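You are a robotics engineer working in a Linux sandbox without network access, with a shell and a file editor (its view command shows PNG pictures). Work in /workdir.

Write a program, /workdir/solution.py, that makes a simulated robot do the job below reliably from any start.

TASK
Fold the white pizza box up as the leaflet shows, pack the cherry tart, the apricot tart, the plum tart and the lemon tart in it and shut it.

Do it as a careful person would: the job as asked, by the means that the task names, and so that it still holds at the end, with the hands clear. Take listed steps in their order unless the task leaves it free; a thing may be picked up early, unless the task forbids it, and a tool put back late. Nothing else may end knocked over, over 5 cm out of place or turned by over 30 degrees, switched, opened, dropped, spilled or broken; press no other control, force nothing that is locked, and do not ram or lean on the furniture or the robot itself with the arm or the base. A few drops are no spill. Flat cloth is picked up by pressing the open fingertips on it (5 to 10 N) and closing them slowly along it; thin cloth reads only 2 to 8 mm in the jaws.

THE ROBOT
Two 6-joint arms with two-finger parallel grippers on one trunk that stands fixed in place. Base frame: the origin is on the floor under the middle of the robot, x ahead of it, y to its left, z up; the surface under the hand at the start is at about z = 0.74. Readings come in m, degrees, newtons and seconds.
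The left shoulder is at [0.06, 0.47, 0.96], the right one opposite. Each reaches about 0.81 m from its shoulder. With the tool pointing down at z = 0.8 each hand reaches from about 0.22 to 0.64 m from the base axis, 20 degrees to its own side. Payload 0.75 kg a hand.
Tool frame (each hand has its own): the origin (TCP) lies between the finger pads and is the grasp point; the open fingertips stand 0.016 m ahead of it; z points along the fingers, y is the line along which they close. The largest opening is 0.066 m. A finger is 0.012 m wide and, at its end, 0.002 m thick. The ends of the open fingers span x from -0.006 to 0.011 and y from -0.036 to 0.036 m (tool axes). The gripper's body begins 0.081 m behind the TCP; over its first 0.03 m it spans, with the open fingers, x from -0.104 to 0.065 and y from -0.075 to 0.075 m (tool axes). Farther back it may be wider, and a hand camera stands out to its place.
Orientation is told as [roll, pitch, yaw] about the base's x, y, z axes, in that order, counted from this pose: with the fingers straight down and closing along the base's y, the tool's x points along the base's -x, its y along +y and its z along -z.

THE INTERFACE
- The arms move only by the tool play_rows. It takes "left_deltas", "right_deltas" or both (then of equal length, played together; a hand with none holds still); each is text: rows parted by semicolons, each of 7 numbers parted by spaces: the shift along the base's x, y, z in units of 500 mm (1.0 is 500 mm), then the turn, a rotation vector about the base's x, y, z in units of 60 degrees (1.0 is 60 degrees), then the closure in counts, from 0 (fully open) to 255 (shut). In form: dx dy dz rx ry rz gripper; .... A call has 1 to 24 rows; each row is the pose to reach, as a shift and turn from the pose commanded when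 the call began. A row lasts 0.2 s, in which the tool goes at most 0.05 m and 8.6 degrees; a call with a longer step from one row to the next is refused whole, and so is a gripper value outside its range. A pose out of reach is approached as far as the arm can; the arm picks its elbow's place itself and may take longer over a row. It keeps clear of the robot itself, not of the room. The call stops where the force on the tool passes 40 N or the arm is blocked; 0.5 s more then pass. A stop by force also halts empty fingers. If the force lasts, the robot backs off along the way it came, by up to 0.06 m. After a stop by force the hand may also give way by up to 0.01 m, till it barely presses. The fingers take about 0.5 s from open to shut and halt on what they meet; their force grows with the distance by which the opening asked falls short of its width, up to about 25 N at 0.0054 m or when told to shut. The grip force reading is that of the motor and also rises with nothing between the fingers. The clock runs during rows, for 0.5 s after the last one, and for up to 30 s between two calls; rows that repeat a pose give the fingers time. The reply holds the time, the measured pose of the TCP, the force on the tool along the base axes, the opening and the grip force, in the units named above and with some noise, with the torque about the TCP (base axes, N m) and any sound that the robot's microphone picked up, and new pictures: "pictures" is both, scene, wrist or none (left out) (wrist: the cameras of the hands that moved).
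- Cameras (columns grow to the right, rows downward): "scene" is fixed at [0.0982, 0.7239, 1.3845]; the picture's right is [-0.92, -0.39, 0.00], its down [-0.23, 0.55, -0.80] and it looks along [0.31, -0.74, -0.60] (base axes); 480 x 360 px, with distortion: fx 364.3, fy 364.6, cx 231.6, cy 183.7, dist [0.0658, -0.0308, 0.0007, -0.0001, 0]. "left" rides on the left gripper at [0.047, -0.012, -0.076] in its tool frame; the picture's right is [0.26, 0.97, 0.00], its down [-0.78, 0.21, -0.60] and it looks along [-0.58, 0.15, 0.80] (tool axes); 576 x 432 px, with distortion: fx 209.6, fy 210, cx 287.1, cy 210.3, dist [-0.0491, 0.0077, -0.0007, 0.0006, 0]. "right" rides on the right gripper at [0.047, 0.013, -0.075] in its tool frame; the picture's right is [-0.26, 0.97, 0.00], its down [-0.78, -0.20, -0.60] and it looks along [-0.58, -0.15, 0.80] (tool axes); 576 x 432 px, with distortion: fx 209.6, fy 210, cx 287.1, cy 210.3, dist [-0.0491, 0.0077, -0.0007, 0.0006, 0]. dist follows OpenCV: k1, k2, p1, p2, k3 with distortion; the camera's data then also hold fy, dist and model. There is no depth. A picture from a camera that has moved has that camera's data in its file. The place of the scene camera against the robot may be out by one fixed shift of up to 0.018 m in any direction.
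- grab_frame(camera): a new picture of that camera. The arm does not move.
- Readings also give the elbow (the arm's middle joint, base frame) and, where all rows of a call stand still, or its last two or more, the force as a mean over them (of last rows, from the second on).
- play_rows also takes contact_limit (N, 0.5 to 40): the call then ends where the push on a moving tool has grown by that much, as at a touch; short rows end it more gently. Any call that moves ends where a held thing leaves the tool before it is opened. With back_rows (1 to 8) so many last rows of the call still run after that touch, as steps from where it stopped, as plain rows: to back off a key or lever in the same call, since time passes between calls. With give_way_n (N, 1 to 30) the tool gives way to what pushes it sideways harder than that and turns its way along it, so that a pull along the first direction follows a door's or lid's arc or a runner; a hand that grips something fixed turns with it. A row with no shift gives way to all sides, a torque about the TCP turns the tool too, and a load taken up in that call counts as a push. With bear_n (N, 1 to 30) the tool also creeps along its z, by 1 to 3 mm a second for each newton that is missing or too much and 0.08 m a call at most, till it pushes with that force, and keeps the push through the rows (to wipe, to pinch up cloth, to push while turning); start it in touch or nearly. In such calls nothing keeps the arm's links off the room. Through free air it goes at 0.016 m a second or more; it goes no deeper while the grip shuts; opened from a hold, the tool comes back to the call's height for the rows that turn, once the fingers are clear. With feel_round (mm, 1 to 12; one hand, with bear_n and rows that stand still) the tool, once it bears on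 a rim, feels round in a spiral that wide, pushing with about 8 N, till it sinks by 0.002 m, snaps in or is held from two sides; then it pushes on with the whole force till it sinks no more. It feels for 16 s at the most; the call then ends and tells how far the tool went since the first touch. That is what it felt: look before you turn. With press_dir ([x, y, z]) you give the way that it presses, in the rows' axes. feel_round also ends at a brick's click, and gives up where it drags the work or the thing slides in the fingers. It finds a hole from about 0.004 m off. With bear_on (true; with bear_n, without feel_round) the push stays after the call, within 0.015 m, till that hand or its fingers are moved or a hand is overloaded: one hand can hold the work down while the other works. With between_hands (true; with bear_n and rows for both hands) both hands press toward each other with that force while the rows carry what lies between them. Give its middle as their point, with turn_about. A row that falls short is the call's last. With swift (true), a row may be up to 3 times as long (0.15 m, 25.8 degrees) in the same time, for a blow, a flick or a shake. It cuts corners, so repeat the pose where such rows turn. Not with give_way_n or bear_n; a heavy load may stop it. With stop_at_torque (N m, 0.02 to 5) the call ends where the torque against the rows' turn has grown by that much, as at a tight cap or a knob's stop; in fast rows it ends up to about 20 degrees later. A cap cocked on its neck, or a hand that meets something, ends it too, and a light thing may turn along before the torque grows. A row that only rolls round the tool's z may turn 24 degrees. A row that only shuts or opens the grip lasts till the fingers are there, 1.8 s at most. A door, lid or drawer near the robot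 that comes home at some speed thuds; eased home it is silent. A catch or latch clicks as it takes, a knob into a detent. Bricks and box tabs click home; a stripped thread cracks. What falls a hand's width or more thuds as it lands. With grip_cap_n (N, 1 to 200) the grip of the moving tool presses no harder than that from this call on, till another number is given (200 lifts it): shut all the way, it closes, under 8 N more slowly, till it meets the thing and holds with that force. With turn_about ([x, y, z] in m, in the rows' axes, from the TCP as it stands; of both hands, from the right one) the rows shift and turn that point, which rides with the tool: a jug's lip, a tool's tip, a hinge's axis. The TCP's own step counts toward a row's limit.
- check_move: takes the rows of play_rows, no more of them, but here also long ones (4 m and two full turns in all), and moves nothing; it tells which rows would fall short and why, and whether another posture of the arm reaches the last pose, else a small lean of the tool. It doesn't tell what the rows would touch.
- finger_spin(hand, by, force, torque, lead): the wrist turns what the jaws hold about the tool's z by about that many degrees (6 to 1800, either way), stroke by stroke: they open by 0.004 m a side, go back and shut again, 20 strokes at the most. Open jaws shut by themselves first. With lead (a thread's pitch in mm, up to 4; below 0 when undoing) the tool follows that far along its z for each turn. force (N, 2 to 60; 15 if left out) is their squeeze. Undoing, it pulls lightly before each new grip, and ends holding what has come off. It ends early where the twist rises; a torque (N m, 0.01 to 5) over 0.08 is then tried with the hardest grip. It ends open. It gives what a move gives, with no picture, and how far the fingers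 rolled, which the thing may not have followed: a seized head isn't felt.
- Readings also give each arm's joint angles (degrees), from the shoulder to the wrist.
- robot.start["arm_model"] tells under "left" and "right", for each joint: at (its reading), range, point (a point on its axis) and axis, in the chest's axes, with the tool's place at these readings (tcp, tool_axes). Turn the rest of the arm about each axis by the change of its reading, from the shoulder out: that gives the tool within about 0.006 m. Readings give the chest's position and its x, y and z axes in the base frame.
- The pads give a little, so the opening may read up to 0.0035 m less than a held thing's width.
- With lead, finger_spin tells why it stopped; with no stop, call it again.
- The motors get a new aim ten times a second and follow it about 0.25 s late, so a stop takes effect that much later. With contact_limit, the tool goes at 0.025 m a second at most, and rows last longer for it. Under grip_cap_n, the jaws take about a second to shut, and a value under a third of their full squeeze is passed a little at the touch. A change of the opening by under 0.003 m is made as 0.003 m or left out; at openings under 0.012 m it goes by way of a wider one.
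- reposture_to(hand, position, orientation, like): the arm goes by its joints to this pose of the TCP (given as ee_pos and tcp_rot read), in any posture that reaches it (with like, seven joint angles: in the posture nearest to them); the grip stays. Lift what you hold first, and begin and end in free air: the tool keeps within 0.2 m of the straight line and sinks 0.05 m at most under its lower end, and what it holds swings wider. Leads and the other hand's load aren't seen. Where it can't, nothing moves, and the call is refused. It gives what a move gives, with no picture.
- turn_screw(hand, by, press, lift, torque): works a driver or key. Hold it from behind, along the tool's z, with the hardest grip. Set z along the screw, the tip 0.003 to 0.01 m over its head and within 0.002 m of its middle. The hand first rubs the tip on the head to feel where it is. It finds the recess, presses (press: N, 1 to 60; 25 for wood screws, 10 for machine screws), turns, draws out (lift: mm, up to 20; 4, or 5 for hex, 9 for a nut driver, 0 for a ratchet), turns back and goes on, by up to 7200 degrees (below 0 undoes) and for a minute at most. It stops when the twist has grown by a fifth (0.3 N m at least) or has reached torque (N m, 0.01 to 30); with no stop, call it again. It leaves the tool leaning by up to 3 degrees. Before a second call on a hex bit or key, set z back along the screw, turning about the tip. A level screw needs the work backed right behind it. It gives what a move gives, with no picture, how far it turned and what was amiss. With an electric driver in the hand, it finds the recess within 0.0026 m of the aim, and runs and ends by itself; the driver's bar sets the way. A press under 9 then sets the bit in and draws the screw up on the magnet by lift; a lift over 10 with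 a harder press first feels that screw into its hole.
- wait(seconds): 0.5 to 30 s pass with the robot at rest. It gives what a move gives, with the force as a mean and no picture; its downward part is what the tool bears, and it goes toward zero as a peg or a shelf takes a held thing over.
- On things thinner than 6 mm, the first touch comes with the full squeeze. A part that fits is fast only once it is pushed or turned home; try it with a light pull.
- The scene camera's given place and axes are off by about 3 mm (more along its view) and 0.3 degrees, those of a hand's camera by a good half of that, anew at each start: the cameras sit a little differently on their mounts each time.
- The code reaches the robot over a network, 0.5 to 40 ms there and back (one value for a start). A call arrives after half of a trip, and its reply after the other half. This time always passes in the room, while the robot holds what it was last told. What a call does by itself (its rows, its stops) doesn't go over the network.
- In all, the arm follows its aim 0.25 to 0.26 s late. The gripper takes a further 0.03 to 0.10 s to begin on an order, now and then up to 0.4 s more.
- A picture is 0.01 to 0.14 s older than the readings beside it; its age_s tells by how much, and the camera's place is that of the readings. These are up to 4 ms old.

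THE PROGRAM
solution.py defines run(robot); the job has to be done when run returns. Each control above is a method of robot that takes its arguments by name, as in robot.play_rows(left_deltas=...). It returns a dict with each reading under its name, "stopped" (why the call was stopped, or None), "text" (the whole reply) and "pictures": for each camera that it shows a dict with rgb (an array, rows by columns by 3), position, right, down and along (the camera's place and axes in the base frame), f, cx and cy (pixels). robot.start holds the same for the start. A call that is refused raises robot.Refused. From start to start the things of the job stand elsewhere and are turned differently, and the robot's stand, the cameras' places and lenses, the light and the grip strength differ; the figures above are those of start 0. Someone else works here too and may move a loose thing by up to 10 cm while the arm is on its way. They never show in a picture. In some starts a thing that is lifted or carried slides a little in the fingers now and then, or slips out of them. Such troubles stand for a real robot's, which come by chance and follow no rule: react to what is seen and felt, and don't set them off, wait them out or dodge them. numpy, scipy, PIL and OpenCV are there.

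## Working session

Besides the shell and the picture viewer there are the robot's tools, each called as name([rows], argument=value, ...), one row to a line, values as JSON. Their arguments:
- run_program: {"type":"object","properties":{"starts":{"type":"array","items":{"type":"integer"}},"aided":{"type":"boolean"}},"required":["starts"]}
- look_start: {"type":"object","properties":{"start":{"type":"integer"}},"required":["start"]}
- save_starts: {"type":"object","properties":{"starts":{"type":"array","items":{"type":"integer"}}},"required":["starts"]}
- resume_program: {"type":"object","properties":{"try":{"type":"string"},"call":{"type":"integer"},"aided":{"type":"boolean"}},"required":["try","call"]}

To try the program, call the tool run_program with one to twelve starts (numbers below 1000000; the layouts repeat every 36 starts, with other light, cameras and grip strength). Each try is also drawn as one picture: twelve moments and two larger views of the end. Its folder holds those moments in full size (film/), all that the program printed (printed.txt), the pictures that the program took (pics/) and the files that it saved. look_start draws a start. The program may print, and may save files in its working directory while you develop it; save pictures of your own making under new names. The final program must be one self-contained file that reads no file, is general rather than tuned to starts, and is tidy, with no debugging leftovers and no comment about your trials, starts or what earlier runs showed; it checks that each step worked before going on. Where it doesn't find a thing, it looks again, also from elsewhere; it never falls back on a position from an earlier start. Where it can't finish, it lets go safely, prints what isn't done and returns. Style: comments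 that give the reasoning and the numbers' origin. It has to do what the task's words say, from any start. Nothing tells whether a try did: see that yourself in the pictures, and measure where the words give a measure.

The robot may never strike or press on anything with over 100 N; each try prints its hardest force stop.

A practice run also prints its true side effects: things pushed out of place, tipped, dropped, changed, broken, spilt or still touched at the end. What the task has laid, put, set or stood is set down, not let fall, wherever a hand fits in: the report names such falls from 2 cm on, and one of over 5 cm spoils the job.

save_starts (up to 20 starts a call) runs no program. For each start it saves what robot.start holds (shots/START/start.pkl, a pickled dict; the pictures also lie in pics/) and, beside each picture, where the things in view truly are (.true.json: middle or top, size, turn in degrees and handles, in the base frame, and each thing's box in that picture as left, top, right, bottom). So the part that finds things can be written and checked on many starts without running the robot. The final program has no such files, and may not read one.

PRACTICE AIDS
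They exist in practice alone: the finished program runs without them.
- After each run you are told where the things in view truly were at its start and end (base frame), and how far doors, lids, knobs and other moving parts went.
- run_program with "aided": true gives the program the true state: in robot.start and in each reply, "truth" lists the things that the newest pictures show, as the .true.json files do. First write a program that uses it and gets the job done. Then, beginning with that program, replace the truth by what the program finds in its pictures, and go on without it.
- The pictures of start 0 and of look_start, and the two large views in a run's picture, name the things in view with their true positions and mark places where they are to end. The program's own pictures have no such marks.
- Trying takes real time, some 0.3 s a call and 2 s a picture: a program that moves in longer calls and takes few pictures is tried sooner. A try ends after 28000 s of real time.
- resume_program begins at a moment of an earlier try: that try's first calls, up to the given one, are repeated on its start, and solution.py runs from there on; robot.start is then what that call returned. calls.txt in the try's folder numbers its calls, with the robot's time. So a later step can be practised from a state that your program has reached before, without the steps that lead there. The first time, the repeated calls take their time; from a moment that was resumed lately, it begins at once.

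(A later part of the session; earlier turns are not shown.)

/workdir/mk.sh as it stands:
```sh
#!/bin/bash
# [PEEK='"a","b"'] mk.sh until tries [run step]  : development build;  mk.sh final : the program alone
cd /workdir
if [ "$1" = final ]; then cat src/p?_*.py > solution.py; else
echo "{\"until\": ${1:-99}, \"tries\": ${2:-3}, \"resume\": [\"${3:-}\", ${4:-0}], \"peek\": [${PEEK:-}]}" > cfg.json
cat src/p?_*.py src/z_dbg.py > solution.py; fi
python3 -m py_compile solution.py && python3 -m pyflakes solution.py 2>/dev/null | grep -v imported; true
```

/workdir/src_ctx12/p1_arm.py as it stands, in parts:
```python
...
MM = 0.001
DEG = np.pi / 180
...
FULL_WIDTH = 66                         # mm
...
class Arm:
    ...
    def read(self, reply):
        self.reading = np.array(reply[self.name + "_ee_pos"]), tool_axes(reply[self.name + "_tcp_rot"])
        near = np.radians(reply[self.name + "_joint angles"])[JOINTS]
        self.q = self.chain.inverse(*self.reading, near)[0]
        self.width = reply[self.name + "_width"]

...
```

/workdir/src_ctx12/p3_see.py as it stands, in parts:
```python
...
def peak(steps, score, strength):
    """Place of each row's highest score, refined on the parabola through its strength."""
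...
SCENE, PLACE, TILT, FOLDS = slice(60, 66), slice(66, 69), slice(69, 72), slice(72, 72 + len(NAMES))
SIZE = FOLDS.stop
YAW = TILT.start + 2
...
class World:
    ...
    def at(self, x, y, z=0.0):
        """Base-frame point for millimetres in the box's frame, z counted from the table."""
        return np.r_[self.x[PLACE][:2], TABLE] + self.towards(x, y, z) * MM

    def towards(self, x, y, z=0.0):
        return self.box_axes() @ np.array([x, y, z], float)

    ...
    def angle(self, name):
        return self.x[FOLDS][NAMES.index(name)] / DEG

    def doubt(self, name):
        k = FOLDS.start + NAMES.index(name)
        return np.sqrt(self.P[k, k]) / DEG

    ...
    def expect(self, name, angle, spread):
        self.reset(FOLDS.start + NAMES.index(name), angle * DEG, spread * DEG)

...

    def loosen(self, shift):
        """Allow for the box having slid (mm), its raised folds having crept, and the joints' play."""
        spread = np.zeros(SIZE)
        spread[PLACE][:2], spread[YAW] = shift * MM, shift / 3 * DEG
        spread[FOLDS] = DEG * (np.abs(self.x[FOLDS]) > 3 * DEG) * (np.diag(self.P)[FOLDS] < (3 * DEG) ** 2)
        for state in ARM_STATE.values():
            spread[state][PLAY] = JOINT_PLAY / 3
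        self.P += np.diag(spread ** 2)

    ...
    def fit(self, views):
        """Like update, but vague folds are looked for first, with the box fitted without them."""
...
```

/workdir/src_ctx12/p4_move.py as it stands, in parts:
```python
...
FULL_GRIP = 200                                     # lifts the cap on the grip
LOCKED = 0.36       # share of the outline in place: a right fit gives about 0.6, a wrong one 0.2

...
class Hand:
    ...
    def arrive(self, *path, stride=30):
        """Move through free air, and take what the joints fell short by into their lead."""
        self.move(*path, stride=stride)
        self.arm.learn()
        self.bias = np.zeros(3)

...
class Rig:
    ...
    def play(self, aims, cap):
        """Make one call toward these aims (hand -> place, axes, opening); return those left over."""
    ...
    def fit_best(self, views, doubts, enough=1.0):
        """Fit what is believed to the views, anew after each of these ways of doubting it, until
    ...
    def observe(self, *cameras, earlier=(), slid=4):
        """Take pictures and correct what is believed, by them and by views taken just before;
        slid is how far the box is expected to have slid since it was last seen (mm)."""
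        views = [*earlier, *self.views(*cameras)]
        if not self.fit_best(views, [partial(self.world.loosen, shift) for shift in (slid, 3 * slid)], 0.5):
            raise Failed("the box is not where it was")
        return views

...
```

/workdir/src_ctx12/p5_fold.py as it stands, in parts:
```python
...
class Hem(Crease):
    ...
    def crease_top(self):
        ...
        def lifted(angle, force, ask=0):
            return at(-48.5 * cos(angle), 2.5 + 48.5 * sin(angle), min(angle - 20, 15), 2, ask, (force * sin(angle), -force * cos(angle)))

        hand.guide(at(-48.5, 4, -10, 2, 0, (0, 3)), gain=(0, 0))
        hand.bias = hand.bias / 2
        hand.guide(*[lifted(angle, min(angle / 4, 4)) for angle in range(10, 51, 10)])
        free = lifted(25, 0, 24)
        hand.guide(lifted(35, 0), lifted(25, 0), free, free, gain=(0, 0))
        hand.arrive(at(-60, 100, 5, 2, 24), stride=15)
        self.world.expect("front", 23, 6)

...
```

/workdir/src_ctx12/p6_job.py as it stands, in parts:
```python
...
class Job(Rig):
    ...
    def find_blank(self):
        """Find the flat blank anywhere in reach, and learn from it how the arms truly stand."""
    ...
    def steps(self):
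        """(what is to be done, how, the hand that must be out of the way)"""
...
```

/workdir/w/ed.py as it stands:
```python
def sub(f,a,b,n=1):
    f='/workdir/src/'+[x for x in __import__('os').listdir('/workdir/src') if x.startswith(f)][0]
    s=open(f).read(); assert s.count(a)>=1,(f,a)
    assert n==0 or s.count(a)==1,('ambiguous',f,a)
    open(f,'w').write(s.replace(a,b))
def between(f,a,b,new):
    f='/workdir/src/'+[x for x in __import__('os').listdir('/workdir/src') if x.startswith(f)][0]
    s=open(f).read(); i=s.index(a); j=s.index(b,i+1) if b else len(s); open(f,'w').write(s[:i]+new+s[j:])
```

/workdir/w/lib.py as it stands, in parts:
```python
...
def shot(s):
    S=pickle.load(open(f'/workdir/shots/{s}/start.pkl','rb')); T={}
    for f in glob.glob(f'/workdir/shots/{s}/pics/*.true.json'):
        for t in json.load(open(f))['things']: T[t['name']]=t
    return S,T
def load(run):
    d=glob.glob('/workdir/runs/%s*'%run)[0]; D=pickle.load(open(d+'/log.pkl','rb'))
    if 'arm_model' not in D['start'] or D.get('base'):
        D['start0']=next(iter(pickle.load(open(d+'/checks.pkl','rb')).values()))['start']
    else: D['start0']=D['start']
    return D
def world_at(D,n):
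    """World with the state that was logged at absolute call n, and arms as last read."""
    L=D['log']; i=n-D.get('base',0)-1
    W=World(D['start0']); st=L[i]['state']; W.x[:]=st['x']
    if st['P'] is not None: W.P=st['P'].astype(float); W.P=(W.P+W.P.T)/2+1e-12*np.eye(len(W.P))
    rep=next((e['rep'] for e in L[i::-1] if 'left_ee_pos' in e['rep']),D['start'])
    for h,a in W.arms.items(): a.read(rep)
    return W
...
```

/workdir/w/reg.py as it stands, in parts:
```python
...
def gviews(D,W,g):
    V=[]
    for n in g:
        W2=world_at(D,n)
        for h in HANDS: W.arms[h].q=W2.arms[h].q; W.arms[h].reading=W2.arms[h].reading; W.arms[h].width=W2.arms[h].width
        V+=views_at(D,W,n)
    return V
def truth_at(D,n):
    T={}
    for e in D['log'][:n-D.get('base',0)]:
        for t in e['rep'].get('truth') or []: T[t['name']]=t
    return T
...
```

```bash
cd /workdir && cat > w/e.py <<'E'
exec(open('w/ed.py').read())
between('p3','def peak(steps','ARM_STATE =','''def peak(steps, score, strength):
    """Place of the best-scoring crest in each row of strengths, refined on a parabola."""
    a, b, c = strength[:, :-2], strength[:, 1:-1], strength[:, 2:]
    score = score[:, 1:-1] * (b >= a) * (b >= c)
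    best = np.arange(len(score)), score.argmax(1)
    shift = 0.25 * (a - c)[best] / np.minimum((a - 2 * b + c)[best], -1e-9)
    return steps[1:-1][best[1]] + np.clip(shift, -0.25, 0.25), score[best] > 0


''')
E
python3 w/e.py; grep -n "ARM_STATE = " src/p3_see.py; (python3 w/reg.py 097_start8 100 > w/reg_new_a.txt) & (python3 w/reg.py 096 > w/reg_new_b.txt); wait; cat w/reg_new_a.txt | cut -c1-150; paste -d'\n' w/reg_old_b.txt w/reg_new_b.txt | cut -c1-150
```

```text
116:ARM_STATE = {"left": slice(0, 30), "right": slice(30, 60)}
097 7 calibrate              q1.00 e  -0.0   5.6  0.1 | 1.00@0 1.00@0 | 
097 10 calibrate              q1.00 e  -0.4   5.2  0.0 | 1.00@0 1.00@0 | 
097 30 centre                 q1.00 e  -0.5   6.9 -0.0 | 1.00@0 1.00@1 | 
097 37 centre                 q1.00 e  -1.1   7.3  0.5 | 1.00@1 1.00@2 | 
097 42 centre                 q1.00 e  -0.7   7.8  0.5 | 1.00@0 1.00@1 | 
097 49 centre                 q1.00 e  -1.8   7.3  0.2 | 1.00@1 1.00@2 | 
097 55 measure                q0.99 e  -2.5   7.9  0.1 | 0.18@45 0.99@4 | 
097 70 measure                q0.98 e  -2.6   7.7  0.6 | 0.98@0 0.17@32 | side+=23~1(23)
097 85 measure                q0.97 e  -1.9   8.0  0.3 | 0.18@32 0.73@3 | side+=37~1(38)
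097 100 measure                q0.98 e  -1.5   7.0  0.4 | 0.98@2 0.98@0 | side+=68~0(68)
097 110 measure                q0.96 e  -1.8   7.8  0.4 | 0.96@0 0.96@0 | side+=76~0(77)
097 116 measure                q0.99 e  -3.4   5.7  0.7 | 0.99@1 0.11@43 | 
097 125 measure                q0.99 e  -3.4   6.4  0.7 | 0.99@3 0.16@32 | 
097 137 measure                q0.99 e  -4.7   5.4  0.8 | 0.99@1 0.99@1 | side-=2~1(0)
097 149 measure                q0.99 e  -4.5   5.4  0.1 | 0.99@1 0.99@1 | side-=2~1(0)
097 161 measure                q0.99 e  -4.6   5.9  0.2 | 0.99@2 0.99@1 | side-=2~1(0)
097 176 measure                q0.99 e  -3.8   6.0  0.9 | 0.99@0 0.99@0 | side-=21~1(23)
097 191 measure                q0.97 e  -3.7   6.8  0.5 | 0.97@0 0.97@0 | side-=38~1(39)
097 203 measure                q0.98 e  -3.7   6.6 -0.0 | 0.98@0 0.98@0 | side-=67~0(68)
097 213 measure                q0.94 e  -3.1   6.1  1.0 | 0.94@0 0.94@0 | side-=75~0(77)
097 222 fold_ears              q1.00 e  -1.2   4.7 -0.6 | 1.00@1 1.00@1 | 
097 226 swing_ear              q1.00 e  -2.5   4.9 -0.7 | 1.00@0 1.00@1 | back ear-=75~1(74)
097 230 swing_ear              q1.00 e  -1.1   4.1 -0.5 | 1.00@1 1.00@1 | back ear+=73~1(73)
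097 240 fold_ears              q0.96 e  -0.5   5.7 -0.6 | 0.96@2 0.96@0 | 
097 244 swing_ear              q0.96 e   1.0   5.6 -0.7 | 0.07@29 0.96@0 | front ear-=76~1(75)
097 248 swing_ear              q0.99 e   1.9   5.8 -0.6 | 0.99@1 0.55@13 | front ear+=76~0(75)
097 254 measure                q0.97 e  -0.2   7.0 -0.5 | 0.97@0 0.97@3 | 
097 269 measure                q0.97 e   0.1   6.6 -0.3 | 0.97@0 0.97@0 | inner=9~1(12)
097 284 measure                q0.96 e   0.4   6.8 -0.4 | 0.96@0 0.18@34 | inner=19~1(21)
097 289 crease_top             q0.90 e   2.2   7.5 -0.5 | 0.90@2 0.90@3 | 
097 311 crease_top             q0.90 e   0.9   7.5 -0.1 | 0.89@4 0.89@3 | 
097 324 fold_front             q0.99 e   0.3   4.9 -0.3 | 0.99@1 0.99@1 | front=17~1(24) top=74~3(53) inner=5~4(17)
100 254 measure                q0.96 e  -1.1   6.4 -0.5 | 0.96@1 0.20@37 | 
100 269 measure                q0.96 e  -0.7   6.3 -0.4 | 0.96@0 0.96@0 | inner=11~1(13)
100 274 crease_top             q0.89 e   2.2   7.9 -0.5 | 0.92@3 0.91@2 | 
100 287 fold_front             q0.69 e  -0.3   5.5  0.7 | 0.24@39 0.56@17 | front=17~1(24) top=77~3(58) inner=12~6(11)
100 338 press_home             q0.75 e  -2.0   6.0 -0.2 | 0.75@1 0.75@1 | front=88~0(90) top=80~4(80) inner=100~4(99)
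096 320 centre                 q0.65 e  -3.6   8.1 -0.3 | 0.48@1 0.63@1 | top=87~3(83) inner=91~3(96)
096 320 centre                 q0.95 e  -3.5   9.0 -0.3 | 0.95@0 0.95@1 | top=85~3(83) inner=91~3(96)
096 327 centre                 q0.61 e  -4.0   8.6  0.5 | 0.65@1 0.63@1 | 
096 327 centre                 q0.97 e  -4.6   8.8  0.4 | 0.71@4 0.97@1 | 
096 333 measure                q0.70 e  -2.5   8.3  0.4 | 0.75@1 0.67@3 | 
096 333 measure                q1.00 e  -2.7   8.6  0.4 | 1.00@1 1.00@3 | 
096 350 measure                q0.75 e  -2.6   8.0  0.7 | 0.70@1 0.80@3 | wing+=20~1(22)
096 350 measure                q1.00 e  -2.2   8.1  0.7 | 1.00@1 1.00@3 | wing+=21~1(22)
096 365 measure                q0.71 e  -2.6   8.3  0.5 | 0.71@0 0.75@1 | wing+=38~1(41)
096 365 measure                q0.99 e  -2.3   8.6  0.4 | 0.99@0 0.99@0 | wing+=39~1(41)
096 377 measure                q0.66 e  -2.3   7.9  0.0 | 0.65@0 0.63@0 | wing+=67~0(68)
096 377 measure                q0.98 e  -2.5   8.3 -0.1 | 0.98@0 0.98@0 | wing+=67~0(68)
096 388 measure                q0.15 e  -1.6  10.6 -2.0 | 0.09@23 0.59@1 | top=87~4(83) wing+=85~1(68)
096 388 measure                q0.99 e  -1.0   9.3  0.1 | 0.99@1 0.99@0 | top=87~4(83) wing+=68~0(68)
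096 399 measure                q0.72 e  -0.6   8.1 -0.1 | 0.72@1 0.72@0 | top=87~4(83) wing+=68~0(68)
096 399 measure                q0.99 e  -0.9   8.8 -0.1 | 0.99@1 0.99@0 | top=87~4(83) wing+=67~0(68)
096 410 measure                q0.04 e   2.9  13.9 -4.6 | 0.05@47 0.41@20 | top=87~4(83) inner=91~4(96) wing+=85~13(68)
096 410 measure                q0.99 e  -0.2   9.5  0.1 | 0.07@45 0.99@0 | top=87~4(83) inner=90~3(96) wing+=68~0(68)
096 421 measure                q0.04 e  12.0  10.7 -2.4 | 0.65@13 0.60@12 | top=87~4(83) inner=91~4(96) wing+=105~3(68)
096 421 measure                q0.95 e   0.0   9.4  0.3 | 0.95@1 0.95@1 | top=87~4(83) inner=91~4(96) wing+=68~0(68)
096 432 measure                q0.64 e  -0.3   8.3  0.5 | 0.69@1 0.64@1 | top=87~4(83) inner=91~4(96) wing+=68~0(68)
096 432 measure                q0.95 e  -0.5   9.1  0.6 | 0.95@0 0.95@1 | top=87~4(83) inner=90~4(96) wing+=68~0(68)
096 443 measure                q0.10 e  -0.1  10.6 -2.0 | 0.05@38 0.06@24 | top=87~4(83) inner=91~4(96) front ear+=89~4(90) wing+=86~1(68)
096 443 measure                q0.86 e  -0.1   9.7  0.5 | 0.87@0 0.38@10 | top=87~4(83) inner=91~4(96) front ear+=89~4(90) wing+=68~0(68)
096 459 centre                 q0.65 e  -2.2  10.1  0.3 | 0.05@34 0.58@2 | top=86~4(83) inner=92~3(96) front ear-=90~4(90) front ear+=90~4(90)
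096 459 centre                 q0.70 e  -2.3  10.0  0.3 | 0.10@32 0.76@1 | top=87~4(83) inner=93~3(96) front ear-=90~4(90) front ear+=90~4(90)
096 466 centre                 q0.81 e  -3.4   9.7  0.5 | 0.81@1 0.80@1 | top=85~4(83) front ear-=90~4(90) front ear+=90~4(90)
096 466 centre                 q0.97 e  -3.2   9.8  0.5 | 0.97@1 0.97@1 | top=85~4(83) front ear-=90~4(90) front ear+=90~4(90)
096 471 centre                 q0.52 e  -3.2  10.4  0.4 | 0.38@6 0.27@12 | top=84~3(83) front ear-=90~4(90) front ear+=90~4(90)
096 471 centre                 q0.96 e  -3.9  10.1  0.4 | 0.96@0 0.96@0 | top=82~3(83) front ear-=90~4(90) front ear+=90~4(90)
096 478 centre                 q0.67 e  -3.2   9.7  0.3 | 0.67@1 0.64@1 | top=83~3(83) front ear-=90~4(90) front ear+=90~4(90)
096 478 centre                 q0.97 e  -3.3   9.5  0.3 | 0.97@1 0.97@1 | top=80~3(83) front ear-=90~4(90) front ear+=90~4(90)
096 484 measure                q0.59 e  -1.8   9.4  0.2 | 0.04@40 0.62@3 | front ear-=90~4(90) front ear+=90~4(90)
096 484 measure                q0.99 e  -2.8   9.8 -0.2 | 0.14@49 0.99@2 | front ear-=90~4(90) front ear+=90~4(90)
096 495 measure                q0.66 e  -1.7   9.7 -0.1 | 0.60@6 0.69@0 | top=83~4(83) front ear-=90~4(90) front ear+=90~4(90) wing+=69~0(69)
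096 495 measure                q0.99 e  -1.7  10.2 -0.1 | 0.99@0 0.99@0 | top=83~4(83) front ear-=90~4(90) front ear+=90~4(90) wing+=69~0(69)
096 506 measure                q0.58 e  -0.7   9.9 -0.5 | 0.62@1 0.07@47 | top=83~4(83) front ear-=90~4(90) front ear+=90~4(90) wing+=71~1(69)
096 506 measure                q0.99 e  -1.4  10.5 -0.4 | 0.99@1 0.10@36 | top=83~4(83) front ear-=90~4(90) front ear+=90~4(90) wing+=70~0(69)
096 517 measure                q0.63 e  -0.5   9.6 -0.0 | 0.65@1 0.61@0 | top=83~4(83) front ear-=90~4(90) front ear+=90~4(90) wing+=77~0(77)
096 517 measure                q0.99 e  -0.9  10.1 -0.1 | 0.99@0 0.99@0 | top=83~4(83) front ear-=90~4(90) front ear+=90~4(90) wing+=77~0(77)
096 528 measure                q0.71 e   0.7   9.7 -0.0 | 0.70@0 0.49@32 | top=83~4(83) inner=93~4(96) front ear-=90~4(90) front ear+=90~5(90) wing+=8
096 528 measure                q0.99 e   0.4  10.1 -0.1 | 0.99@0 0.99@0 | top=83~4(83) inner=93~3(96) front ear-=90~4(90) front ear+=90~5(90) wing+=81
096 539 measure                q0.68 e   1.2   9.6  0.6 | 0.66@1 0.63@1 | top=83~4(83) inner=93~4(96) front ear-=90~4(90) front ear+=90~5(90) wing+=85
096 539 measure                q0.95 e   1.3   9.1  0.6 | 0.95@0 0.95@1 | top=83~4(83) inner=94~4(96) front ear-=90~4(90) front ear+=90~5(90) wing+=85
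096 550 measure                q0.72 e   1.3   8.6 -0.1 | 0.72@2 0.00@33 | top=83~4(83) inner=93~4(96) front ear-=90~5(90) front ear+=90~5(90) wing+=8
096 550 measure                q0.96 e   1.1   9.1 -0.1 | 0.96@0 0.23@13 | top=83~4(83) inner=93~4(96) front ear-=90~5(90) front ear+=90~5(90) wing+=8
096 556 centre                 q0.71 e  -1.8   9.6 -0.3 | 0.12@31 0.69@1 | top=83~4(83) inner=93~4(96) front ear-=90~5(90) front ear+=90~5(90)
096 556 centre                 q0.93 e  -1.8  10.0 -0.3 | 0.28@32 1.00@0 | top=86~4(83) inner=95~3(96) front ear-=90~5(90) front ear+=90~5(90)
096 563 centre                 q0.76 e  -3.1  10.1  0.3 | 0.75@1 0.76@0 | top=83~4(83) inner=93~4(96) front ear-=90~5(90) front ear+=90~5(90)
096 563 centre                 q0.97 e  -2.9  10.0  0.4 | 0.97@1 0.97@0 | top=82~4(83) inner=93~4(96) front ear-=90~5(90) front ear+=89~5(90)
096 569 measure                q0.65 e  -1.7   9.7  0.2 | 0.67@3 0.48@6 | top=83~4(83) inner=93~4(96) front ear-=90~5(90) front ear+=90~5(90)
096 569 measure                q1.00 e  -1.8   9.6  0.1 | 1.00@3 0.99@2 | top=83~4(83) inner=93~4(96) front ear-=90~5(90) front ear+=90~5(90)
096 583 measure                q0.68 e  -2.9   9.7 -0.2 | 0.68@2 0.04@27 | top=83~4(83) inner=93~4(96) front ear-=90~5(90) wing-=0~1(0) front ear+=90~
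096 583 measure                q1.00 e  -3.0   9.0 -0.3 | 1.00@1 0.16@11 | top=83~4(83) inner=93~4(96) front ear-=90~5(90) wing-=-1~1(0) front ear+=90
096 598 measure                q0.70 e  -2.5   9.1 -0.6 | 0.69@0 0.70@0 | top=83~4(83) inner=93~4(96) front ear-=90~5(90) wing-=24~1(25) front ear+=90
096 598 measure                q1.00 e  -2.8   9.2 -0.6 | 1.00@0 1.00@0 | top=83~4(83) inner=93~4(96) front ear-=90~5(90) wing-=24~1(25) front ear+=90
096 612 measure                q0.21 e   5.8   6.1  1.5 | 0.60@10 0.09@28 | top=83~4(83) inner=93~4(96) front ear-=90~5(90) wing-=56~1(60) front ear+=
096 612 measure                q0.99 e  -1.6   8.8  0.5 | 0.94@2 0.99@1 | top=83~4(83) inner=92~4(96) front ear-=90~5(90) wing-=60~0(60) front ear+=90
096 622 measure                q0.60 e  -1.7   8.6  0.3 | 0.31@19 0.04@40 | top=83~4(83) inner=93~4(96) front ear-=90~5(90) wing-=75~1(76) front ear+=
096 622 measure                q0.98 e  -2.5   9.4  0.1 | 0.95@1 0.11@41 | top=83~4(83) inner=92~4(96) front ear-=90~5(90) wing-=76~0(76) front ear+=9
096 635 measure                q0.58 e  -3.2   9.7 -0.2 | 0.45@18 0.62@3 | top=83~4(83) inner=93~4(96) front ear-=90~5(90) wing-=85~0(85) front ear+=9
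096 635 measure                q0.96 e  -2.9   9.1 -0.1 | 0.96@3 0.96@3 | top=83~4(83) inner=93~4(96) front ear-=90~5(90) wing-=85~0(85) front ear+=90
096 646 measure                q0.69 e  -3.0   9.4 -0.1 | 0.09@35 0.70@0 | top=83~5(83) inner=92~4(96) front ear-=90~5(90) wing-=89~0(90) front ear+=9
096 646 measure                q0.96 e  -3.2   9.3 -0.1 | 0.10@39 0.96@0 | top=83~5(83) inner=92~4(96) front ear-=90~5(90) wing-=90~0(90) front ear+=9
096 652 centre                 q0.65 e  -2.5  10.2  0.2 | 0.60@0 0.07@29 | top=82~4(83) inner=93~3(96) front ear-=90~6(90) front ear+=90~6(90)
096 652 centre                 q0.95 e  -3.1  10.0  0.1 | 0.96@1 0.54@9 | top=82~4(83) inner=93~3(96) front ear-=90~6(90) front ear+=90~6(90)
096 659 centre                 q0.60 e  -3.7  10.1 -0.4 | 0.63@1 0.62@1 | top=81~4(83) front ear-=91~5(90) front ear+=90~6(90)
096 659 centre                 q0.97 e  -3.7  10.1 -0.4 | 0.97@0 0.97@1 | top=76~3(83) front ear-=91~5(90) front ear+=90~6(90)
096 665 measure                q0.88 e  -1.8   8.3 -0.2 | 0.88@2 0.83@0 | top=80~4(83) front ear-=91~5(90) front ear+=90~6(90)
096 665 measure                q0.98 e  -1.8   8.3 -0.3 | 0.99@2 0.99@0 | top=80~4(83) front ear-=91~5(90) front ear+=90~6(90)
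096 680 measure                q0.83 e  -1.7   8.0  0.5 | 0.85@2 0.59@2 | top=80~4(83) flap=25~1(25) front ear-=91~5(90) front ear+=90~6(90)
096 680 measure                q0.98 e  -0.7   7.7  0.5 | 0.99@1 0.99@1 | top=80~4(83) flap=25~1(25) front ear-=91~5(90) front ear+=90~6(90)
096 694 measure                q0.45 e  -3.6 -10.5  0.6 | 0.19@11 0.77@19 | top=80~4(83) inner=95~4(96) flap=24~4(69) front ear-=91~5(90) front ear+=9
096 694 measure                q0.62 e  -2.3  -5.6  0.6 | 0.21@7 0.99@14 | top=81~4(83) inner=95~4(96) flap=45~1(69) front ear-=91~5(90) front ear+=90
096 705 measure                q0.47 e  -2.2   2.2  0.5 | 0.75@5 0.69@6 | top=80~4(83) inner=95~4(96) flap=65~1(69) front ear-=91~5(90) front ear+=90~
096 705 measure                q0.99 e  -1.4   6.8  0.5 | 0.99@1 0.99@1 | top=80~4(83) inner=95~4(96) flap=73~0(69) front ear-=91~5(90) front ear+=90~
096 714 fold_ears              q0.70 e  -2.7   7.8 -0.4 | 0.73@1 0.68@1 | top=80~4(83) inner=95~3(96) front ear-=91~5(90) front ear+=90~6(90)
096 714 fold_ears              q0.98 e  -2.5   8.2 -0.5 | 0.98@1 0.98@1 | top=79~3(83) inner=94~3(96) front ear-=90~5(90) front ear+=90~6(90)
096 718 swing_ear              q0.69 e  -2.5   8.0 -0.5 | 0.25@41 0.14@13 | top=80~3(83) front ear-=91~5(90) back ear-=89~2(86) front ear+=90~6(90)
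096 718 swing_ear              q0.95 e  -3.1   8.3 -0.5 | 0.27@40 0.30@10 | top=74~3(83) front ear-=90~5(90) back ear-=88~2(86) front ear+=90~6(90)
096 722 swing_ear              q0.69 e  -3.3   8.0  0.1 | 0.72@4 0.76@2 | top=80~3(83) front ear-=91~6(90) front ear+=90~6(90) back ear+=90~1(90)
096 722 swing_ear              q0.98 e  -3.5   7.8  0.1 | 0.76@2 0.98@0 | top=79~3(83) front ear-=91~6(90) front ear+=88~6(90) back ear+=90~1(90)
096 726 raise_lid              q0.49 e  -0.6   7.9  0.8 | 0.12@24 0.21@13 | top=80~3(83) inner=94~3(96) front ear-=91~6(90) front ear+=90~6(90)
096 726 raise_lid              q0.91 e  -2.4   8.7  0.6 | 0.27@25 0.41@28 | top=80~3(83) inner=94~3(96) front ear-=90~5(90) front ear+=90~6(90)
096 731 raise_lid              q0.57 e  -2.6   8.8  0.4 | 0.57@0 0.07@31 | top=80~3(83) inner=95~3(96) back=15~2(66) front ear-=91~6(90) front ear+=90
096 731 raise_lid              q0.92 e  -5.0   8.8  0.3 | 0.93@0 0.57@5 | top=79~3(83) inner=96~3(96) back=18~1(66) front ear-=90~5(90) front ear+=90~
096 739 raise_lid              q0.43 e  -2.3   9.1  0.9 | 0.49@0 0.61@1 | top=80~3(83) back=32~1(32) front ear-=91~6(90) front ear+=90~7(90)
096 739 raise_lid              q0.85 e  -2.2   8.3  0.8 | 0.86@0 0.85@0 | top=80~3(83) back=32~1(32) front ear-=90~6(90) front ear+=88~6(90)
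096 755 pack                   q0.58 e  -3.7   9.5  0.4 | 0.57@0 0.08@18 | front ear-=91~6(90) front ear+=90~7(90)
096 755 pack                   q0.85 e  -2.7   8.3  0.7 | 0.84@0 0.22@17 | front ear-=91~4(90) front ear+=89~7(90)
096 771 pack                   q0.58 e  -2.7   9.8  0.7 | 0.41@6 0.10@31 | front ear-=91~6(90) front ear+=90~7(90)
096 771 pack                   q0.78 e  -2.3   9.9  0.7 | 0.78@2 0.34@29 | front ear-=91~6(90) front ear+=89~7(90)
096 788 pack                   q0.62 e  -2.0   9.2  0.5 | 0.37@7 0.14@48 | front ear-=91~6(90) front ear+=89~6(90)
096 788 pack                   q0.98 e  -3.6   9.1  0.3 | 0.23@35 0.36@49 | front ear-=91~6(90) front ear+=77~3(90)
096 805 pack                   q0.72 e  -2.3   9.3  0.4 | 0.70@2 0.71@1 | front ear-=91~6(90) front ear+=89~7(90)
096 805 pack                   q0.92 e  -1.9   9.8  0.4 | 0.92@2 0.92@1 | front ear-=91~6(90) front ear+=89~7(90)
096 815 shut                   q0.84 e  -2.4  10.2  0.3 | 0.81@1 0.81@0 | front ear-=91~6(90) front ear+=90~4(90)
096 815 shut                   q0.94 e  -2.2  10.5  0.3 | 0.94@1 0.94@0 | front ear-=91~6(90) front ear+=90~4(90)
096 822 shut                   q0.77 e  -3.4  10.3  0.3 | 0.74@0 0.69@0 | lid=58~2(58) front ear-=91~6(90) front ear+=90~4(90)
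096 822 shut                   q0.95 e  -3.5  10.2  0.2 | 0.95@0 0.95@0 | lid=58~2(58) front ear-=91~6(90) front ear+=89~3(90)
096 840 shut                   q0.67 e  -3.9  10.1 -0.4 | 0.69@31 0.08@37 | back=88~1(90) lid=90~1(92) flap=86~4(88) front ear-=91~6(90) front ear+=90
096 840 shut                   q0.93 e  -4.0  10.0 -0.5 | 0.78@32 0.21@39 | back=89~1(90) lid=89~1(92) flap=86~4(88) front ear-=91~6(90) front ear+=90
```

```bash
cd /workdir && python3 - <<'E'
exec(open('/workdir/w/lib.py').read())
D=load('100')
for n in range(283,296):
    e=D['log'][n-D['base']-1]; print(n,e['name'],e['tag'],e['args'].get('camera'))
E
python3 w/miss.py 100 1.2 2 286@288 287@288 290@288 292@288
```

```text
283 play_rows fold_front/crease_top None
284 play_rows fold_front/crease_top None
285 play_rows fold_front/crease_top None
286 grab_frame fold_front/observe left
287 grab_frame fold_front/observe right
288 reposture_to fold_front/fly None
289 play_rows fold_front/roll_over None
290 grab_frame peek None
291 play_rows fold_front/roll_over None
292 grab_frame peek None
293 play_rows fold_front/roll_over None
294 grab_frame peek None
295 play_rows fold_front/roll_over None
```

View /workdir/w/a.png

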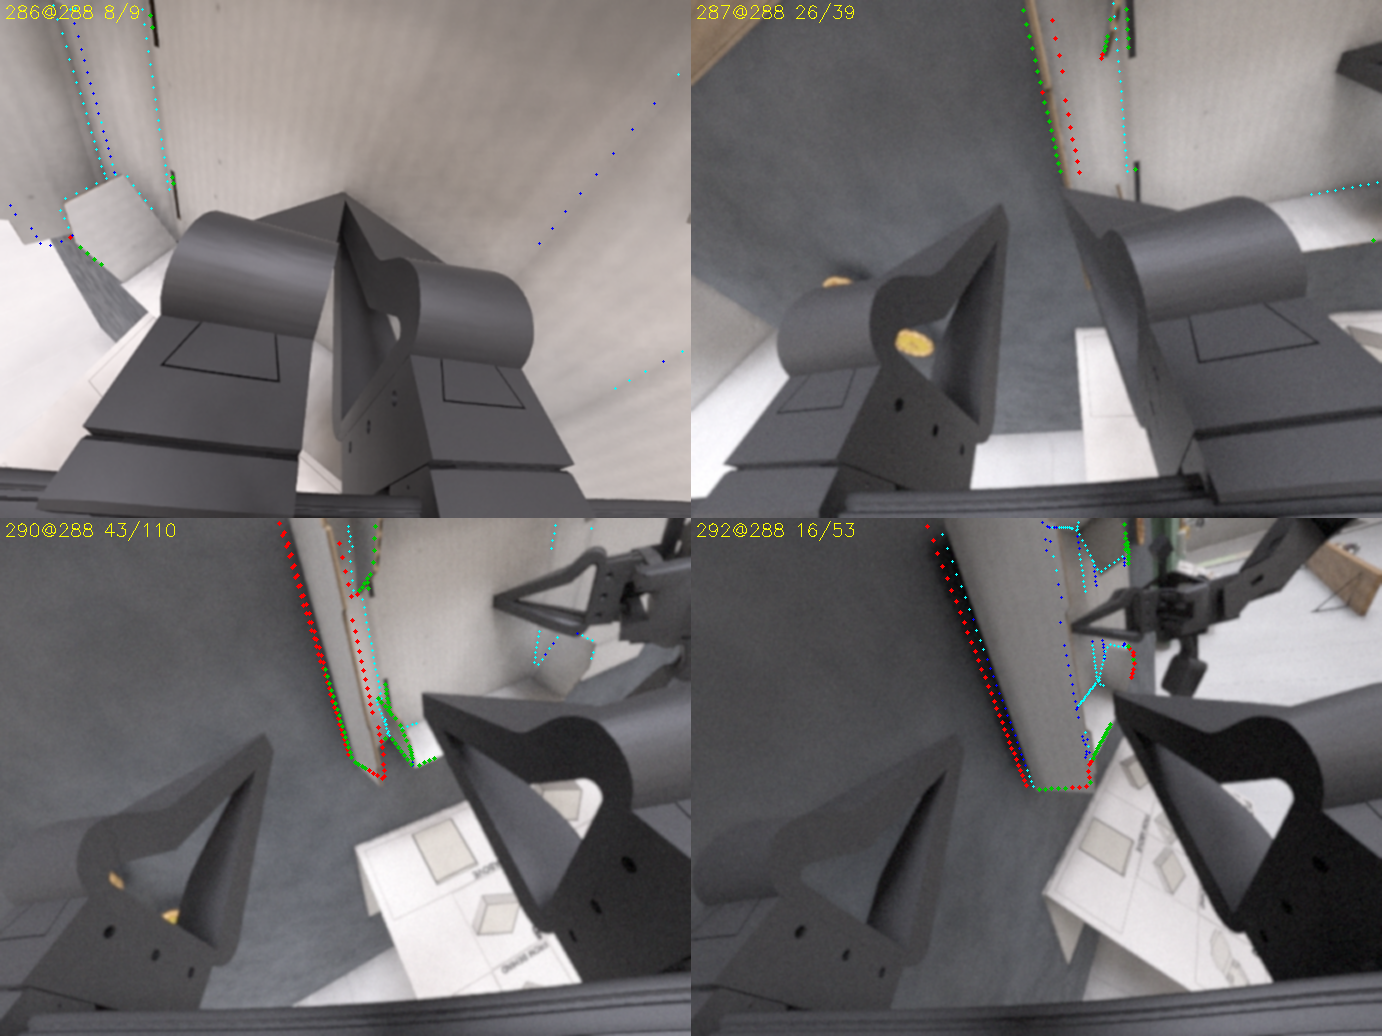

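```bash
cd /workdir && cat > w/t2.py <<'E'
import sys; sys.argv=['x']
exec(open('/workdir/w/reg.py').read().split("if __name__")[0])
D=load('100')
for g in ([290,292],[286,290,292],[292],[290],[287,290,292]):
  for pri in ((23,6,35,25,12,6),(23,6,45,20,12,6),(20,6,45,20,16,6)):
    W=world_at(D,287); V=gviews(D,W,g); W.expect('front',*pri[:2]); W.expect('top',*pri[2:4]); W.expect('inner',*pri[4:]); W.loosen(4); q=W.fit(V)
    b=truth_at(D,292)['white pizza box']
    print(g,'q%.2f'%q,(W.x[PLACE][:2]-b['centre'][:2])/MM,[('%.1f~%.1f'%(W.angle(n),W.doubt(n))) for n in ('front','top','inner')])
E
python3 w/t2.py
```

```text
[290, 292] q0.97 [1.97 7.58] ['22.7~0.7', '55.6~2.6', '14.6~2.4']
[290, 292] q0.97 [2.13 7.65] ['22.6~0.7', '57.0~2.7', '13.4~2.5']
[290, 292] q0.97 [2.13 7.7 ] ['22.6~0.7', '56.0~2.6', '14.4~2.4']
[286, 290, 292] q0.97 [1.26 6.61] ['23.5~0.5', '55.6~2.4', '13.8~2.4']
[286, 290, 292] q0.97 [1.26 6.61] ['23.5~0.5', '55.6~2.4', '13.8~2.4']
[286, 290, 292] q0.97 [1.73 6.78] ['23.2~0.5', '54.8~2.3', '14.9~2.3']
[292] q0.55 [ 1.3  11.88] ['17.7~1.6', '31.3~3.9', '13.5~5.8']
[292] q0.55 [ 1.3  11.88] ['17.7~1.6', '31.3~3.9', '13.5~5.8']
[292] q0.77 [ 0.82 15.39] ['15.4~1.3', '29.6~2.5', '32.5~3.6']
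[290] q0.99 [0.23 6.09] ['23.3~1.0', '56.1~3.4', '13.6~2.9']
[290] q0.99 [0.23 6.09] ['23.3~1.0', '56.1~3.4', '13.6~2.9']
[290] q0.99 [0.38 6.23] ['23.0~1.0', '56.7~3.4', '13.3~2.9']
[287, 290, 292] q0.98 [1.46 7.27] ['23.0~0.6', '55.6~2.4', '14.3~2.3']
[287, 290, 292] q0.98 [1.46 7.27] ['23.0~0.6', '55.6~2.4', '14.3~2.3']
[287, 290, 292] q0.98 [1.59 7.37] ['22.8~0.6', '56.1~2.5', '13.9~2.3']
```

```bash
cd /workdir && cat > w/e.py <<'E'
exec(open('w/ed.py').read())
sub('p4','LOCKED = 0.36       # share of the outline in place: a right fit gives about 0.6, a wrong one 0.2',
 'LOCKED = 0.6        # share of the outline in place: a right fit gives about 0.9, a wrong one under 0.5')
sub('p4','''        if not self.fit_best(views, [partial(self.world.loosen, shift) for shift in (slid, 3 * slid)], 0.5):
''','''        doubts = [(slid, 0, 0), (3 * slid, 0, 0)] + [(2 * slid, x * slid, y * slid) for x, y in ((0, 3), (0, -3), (3, 0), (-3, 0))]
        if not self.fit_best(views, [partial(self.world.loosen, *doubt) for doubt in doubts], 0.84):
''')
sub('p3','''    def loosen(self, shift):
        """Allow for the box having slid (mm), its raised folds having crept, and the joints' play."""
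        spread = np.zeros(SIZE)
''','''    def loosen(self, shift, x=0, y=0):
        """Allow for the box having slid by (x, y), give or take shift (mm), for its raised folds
        having crept, and for the joints' play."""
        self.x[PLACE] += self.towards(x, y) * MM
        spread = np.zeros(SIZE)
''')
sub('p5','''        hand.arrive(at(-60, 100, 5, 2, 24), stride=15)
''','''        # from straight above the inner wall would be seen edge-on
        hand.arrive(at(-60, 100, 5, 2, 24), at(-100, 110, -20, FULL_WIDTH), stride=15)
''')
E
python3 w/e.py; cat > w/t3.py <<'E'
exec(open('/workdir/w/lib.py').read())
class R:
    Refused=Exception
    def __init__(s,S): s.start=S
    def __getattr__(s,n): raise SystemError('moved')
_fit=World.fit; Q=[]
def f(self,v): q=_fit(self,v); Q.append(q); return q
World.fit=f
for s in sorted(int(x.split('/')[-1]) for x in glob.glob('/workdir/shots/*') if x.split('/')[-1].isdigit())[int(sys.argv[1])::2]:
    S,T=shot(s); J=Job(R(S)); Q.clear()
    try: J.find_blank(); ok='ok'
    except SystemError: ok='MOVED'
    W=J.world; b=T['white pizza box']
    print(s,ok,np.round(Q,2),np.round((W.x[PLACE][:2]-b['centre'][:2])/MM),round((W.x[YAW]/DEG-b['yaw']+180)%360-180,1),
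      {n[:2]:int(np.linalg.norm(p-T[n+' tart']['centre'][:2])/MM) if n+' tart' in T else '?' for n,(p,_) in J.tarts.items()},flush=True)
E
(python3 w/t3.py 0 > w/t3a.txt 2>&1) & python3 w/t3.py 1 > w/t3b.txt 2>&1; wait; cat w/t3a.txt w/t3b.txt | sort -n
```

```text
0 ok [0.99 0.52] [1. 1.] 0.3 {'pl': 1, 'ch': 1, 'ap': 1}
1 ok [1.   0.44] [ 1. -1.] 0.2 {'pl': 2, 'ch': 1, 'le': 3}
2 ok [1.   0.45] [-1. -7.] -0.4 {'pl': 7, 'ch': 5, 'le': 7, 'ap': 6}
3 ok [1.   0.44] [-4.  2.] 0.6 {'ap': 3, 'le': 3}
4 ok [0.99 0.36] [ 2. -8.] -0.4 {'ch': 7, 'pl': 6}
5 ok [0.91 0.48] [4. 2.] 0.1 {'ap': 0, 'le': 1, 'pl': 6}
6 ok [0.95 0.46] [-1. -3.] -0.4 {'pl': 3, 'le': 3, 'ch': 2}
7 ok [0.43 1.  ] [-5.  2.] -0.1 {'ch': 169, 'ap': 1, 'le': 2}
8 ok [1.   0.44] [2. 6.] 0.1 {'pl': 9, 'ch': 8}
9 ok [1.   0.44] [-3.  1.] 0.3 {'ch': 2, 'le': 5, 'ap': 3}
10 ok [1.   0.43] [-2. -1.] 0.2 {'pl': 2, 'ch': 1, 'ap': 3}
11 ok [0.98 0.5 ] [-3. -6.] 0.1 {'pl': 6, 'ch': 7, 'le': 6}
12 ok [1.   0.52] [-5.  3.] -0.0 {'le': 6, 'ap': 6, 'ch': 5}
13 ok [1.   0.43] [-2. -4.] -0.6 {'le': 4, 'ap': 4, 'ch': 5}
14 ok [1.   0.43] [ 1. -3.] 0.3 {'le': 4, 'ap': 5}
15 ok [1.   0.47] [ 1. -0.] -0.3 {'pl': 2, 'ch': 2, 'ap': 2}
16 ok [0.96 0.44] [ 1. -3.] 0.1 {'ch': 1, 'pl': 1, 'le': 3, 'ap': 2}
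17 ok [0.86 0.43] [ 0. -4.] -0.1 {'le': 2, 'ap': 2}
18 ok [1.   0.46] [-5. -3.] -0.1 {'le': 6, 'ap': 7, 'pl': 10}
19 ok [1.   0.54] [-5. -2.] 0.2 {'pl': 10, 'ap': 5, 'le': 4, 'ch': 9}
20 ok [0.95 0.55] [-6. -1.] -0.3 {'le': 7, 'pl': 6, 'ch': 6}
21 ok [0.97 0.61] [1. 5.] 0.4 {'ch': 8, 'ap': 4, 'le': 5, 'pl': 1}
22 ok [1.   0.45] [-5. -1.] 0.1 {'ch': 8, 'ap': 5, 'le': 6, 'pl': 4}
23 ok [0.97 0.53] [ 1. -1.] -0.6 {'pl': 1, 'ch': 1, 'le': 0, 'ap': 1}
24 ok [0.96 0.47] [-0. -3.] -0.1 {'ap': 4, 'le': 5}
25 ok [0.88 0.51] [-1. -2.] 0.0 {'pl': 1, 'ch': 1, 'ap': 5}
26 ok [1.   0.38] [-3. -2.] -0.0 {'pl': 2, 'ch': 2, 'ap': 2}
27 ok [1.   0.49] [-5. -3.] -0.3 {'ap': 5, 'le': 6, 'pl': 8}
28 ok [1.   0.41] [ 2. -3.] -0.5 {'ap': 5, 'le': 6}
29 ok [0.93 0.5 ] [-9. -2.] 0.0 {'ap': 6, 'le': 7, 'ch': 12}
30 ok [0.95 0.52] [-6. -3.] 0.1 {'ap': 7, 'le': 7, 'ch': 7}
31 ok [1.   0.45] [-6. -3.] -0.5 {'ap': 5, 'le': 11, 'pl': 4, 'ch': 6}
32 ok [1.   0.53] [-3. -3.] -0.1 {'le': 6, 'ap': 7}
33 ok [1.   0.49] [-2. -5.] 0.4 {'pl': 3, 'ch': 9, 'le': 6}
34 ok [0.95 0.52] [-1. -1.] 0.6 {'ap': 2, 'le': 3, 'pl': 4}
35 ok [1.   0.47] [ 3. -5.] 0.1 {'pl': 4, 'ch': 5, 'ap': 4}
```

```bash
cd /workdir && ./mk.sh 99 4 && cat o.sh
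```

```text
#!/bin/bash
# o.sh [n newest runs] [regex of lines to hide]
cd /workdir; for d in $(ls -d runs/*|tail -${1:-1}); do echo "#### $d"; grep -Ev "${2:-zzzz}" $d/out.txt | grep -v '^ *[~^]*$' | cut -c1-230; done
```

run_program(starts=[7], aided=true)

```text
start 7: the program ran to its end; ended at 1192 s after 699 calls; force stops 0; side effects: none; picture: runs/101_start7/film.png
truly, at the start (base frame, m): white pizza box middle [0.466, 0.008, 0.741], turned -176.0 degrees; cherry tart middle [0.402, 0.376, 0.751], turned -140.0 degrees; white pizza box inside top [0.466, 0.006, 0.743], turned -176.0 degrees; apricot tart middle [0.303, -0.55, 0.751], turned 148.0 degrees; plum tart middle [0.541, 0.276, 0.751], turned 121.0 degrees; lemon tart middle [0.259, -0.217, 0.751], turned 74.0 degrees; white pizza box right back ear middle [0.358, -0.12, 0.741], turned to 0.0 degrees (shut 90.0, open 0.0); white pizza box right front ear middle [0.342, 0.122, 0.741], turned to -0.0 degrees (shut 90.0, open 0.0); white pizza box right side middle [0.35, 0.0, 0.741], turned to 0.0 degrees (shut 90.0, open 0.0); white pizza box right lid wing middle [0.375, -0.238, 0.741], turned to 0.0 degrees (shut 90.0, open 0.0); white pizza box front wall middle [0.458, 0.128, 0.741], turned to -0.0 degrees (shut 90.0, open 0.0); white pizza box wall top middle [0.456, 0.156, 0.741], turned to -0.0 degrees (shut 90.0, open 0.0); white pizza box back wall middle [0.473, -0.113, 0.741], turned to -0.0 degrees (shut 90.0, open 0.0); white pizza box inner wall middle [0.454, 0.182, 0.741], turned to 0.0 degrees (shut 90.0, open 0.0); white pizza box lid middle [0.481, -0.228, 0.741], turned to 0.0 degrees (shut 90.0, open 0.0); white pizza box left front ear middle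 [0.573, 0.137, 0.741], turned to -0.0 degrees (shut 90.0, open 0.0)
truly, at the end (base frame, m): white pizza box middle [0.411, 0.039, 0.741], turned -177.0 degrees; white pizza box wall top middle [0.405, 0.132, 0.79], turned to 84.5 degrees (shut 90.0, open 0.0); white pizza box front wall middle [0.405, 0.136, 0.766], turned to 89.4 degrees (shut 90.0, open 0.0); white pizza box inner wall middle [0.406, 0.129, 0.767], turned to 94.9 degrees (shut 90.0, open 0.0); white pizza box lid flap middle [0.406, 0.124, 0.764], turned to 85.1 degrees (shut 90.0, open 0.0)
truly, parts that move: white pizza box right back ear turns from 90 (shut) to 0 (open) degrees: 0 at the start, -8.8 to 166 on the way, 89.6 at the end; white pizza box right front ear turns from 90 (shut) to 0 (open) degrees: -0 at the start, -8.7 to 149.4 on the way, 89.6 at the end; white pizza box right side turns from 90 (shut) to 0 (open) degrees: 0 at the start, 0 to 141.3 on the way, 89.5 at the end; white pizza box right lid wing turns from 90 (shut) to 0 (open) degrees: 0 at the start, 0 to 162 on the way, 89.2 at the end; white pizza box front wall turns from 90 (shut) to 0 (open) degrees: -0 at the start, -0.2 to 91.4 on the way, 89.4 at the end; white pizza box wall top turns from 90 (shut) to 0 (open) degrees: -0 at the start, -0.2 to 104.6 on the way, 84.5 at the end; white pizza box back wall turns from 90 (shut) to 0 (open) degrees: -0 at the start, -0.7 to 90.5 on the way, 87.5 at the end; white pizza box inner wall turns from 90 (shut) to 0 (open) degrees: 0 at the start, 0 to 108.9 on the way, 94.9 at the end
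```

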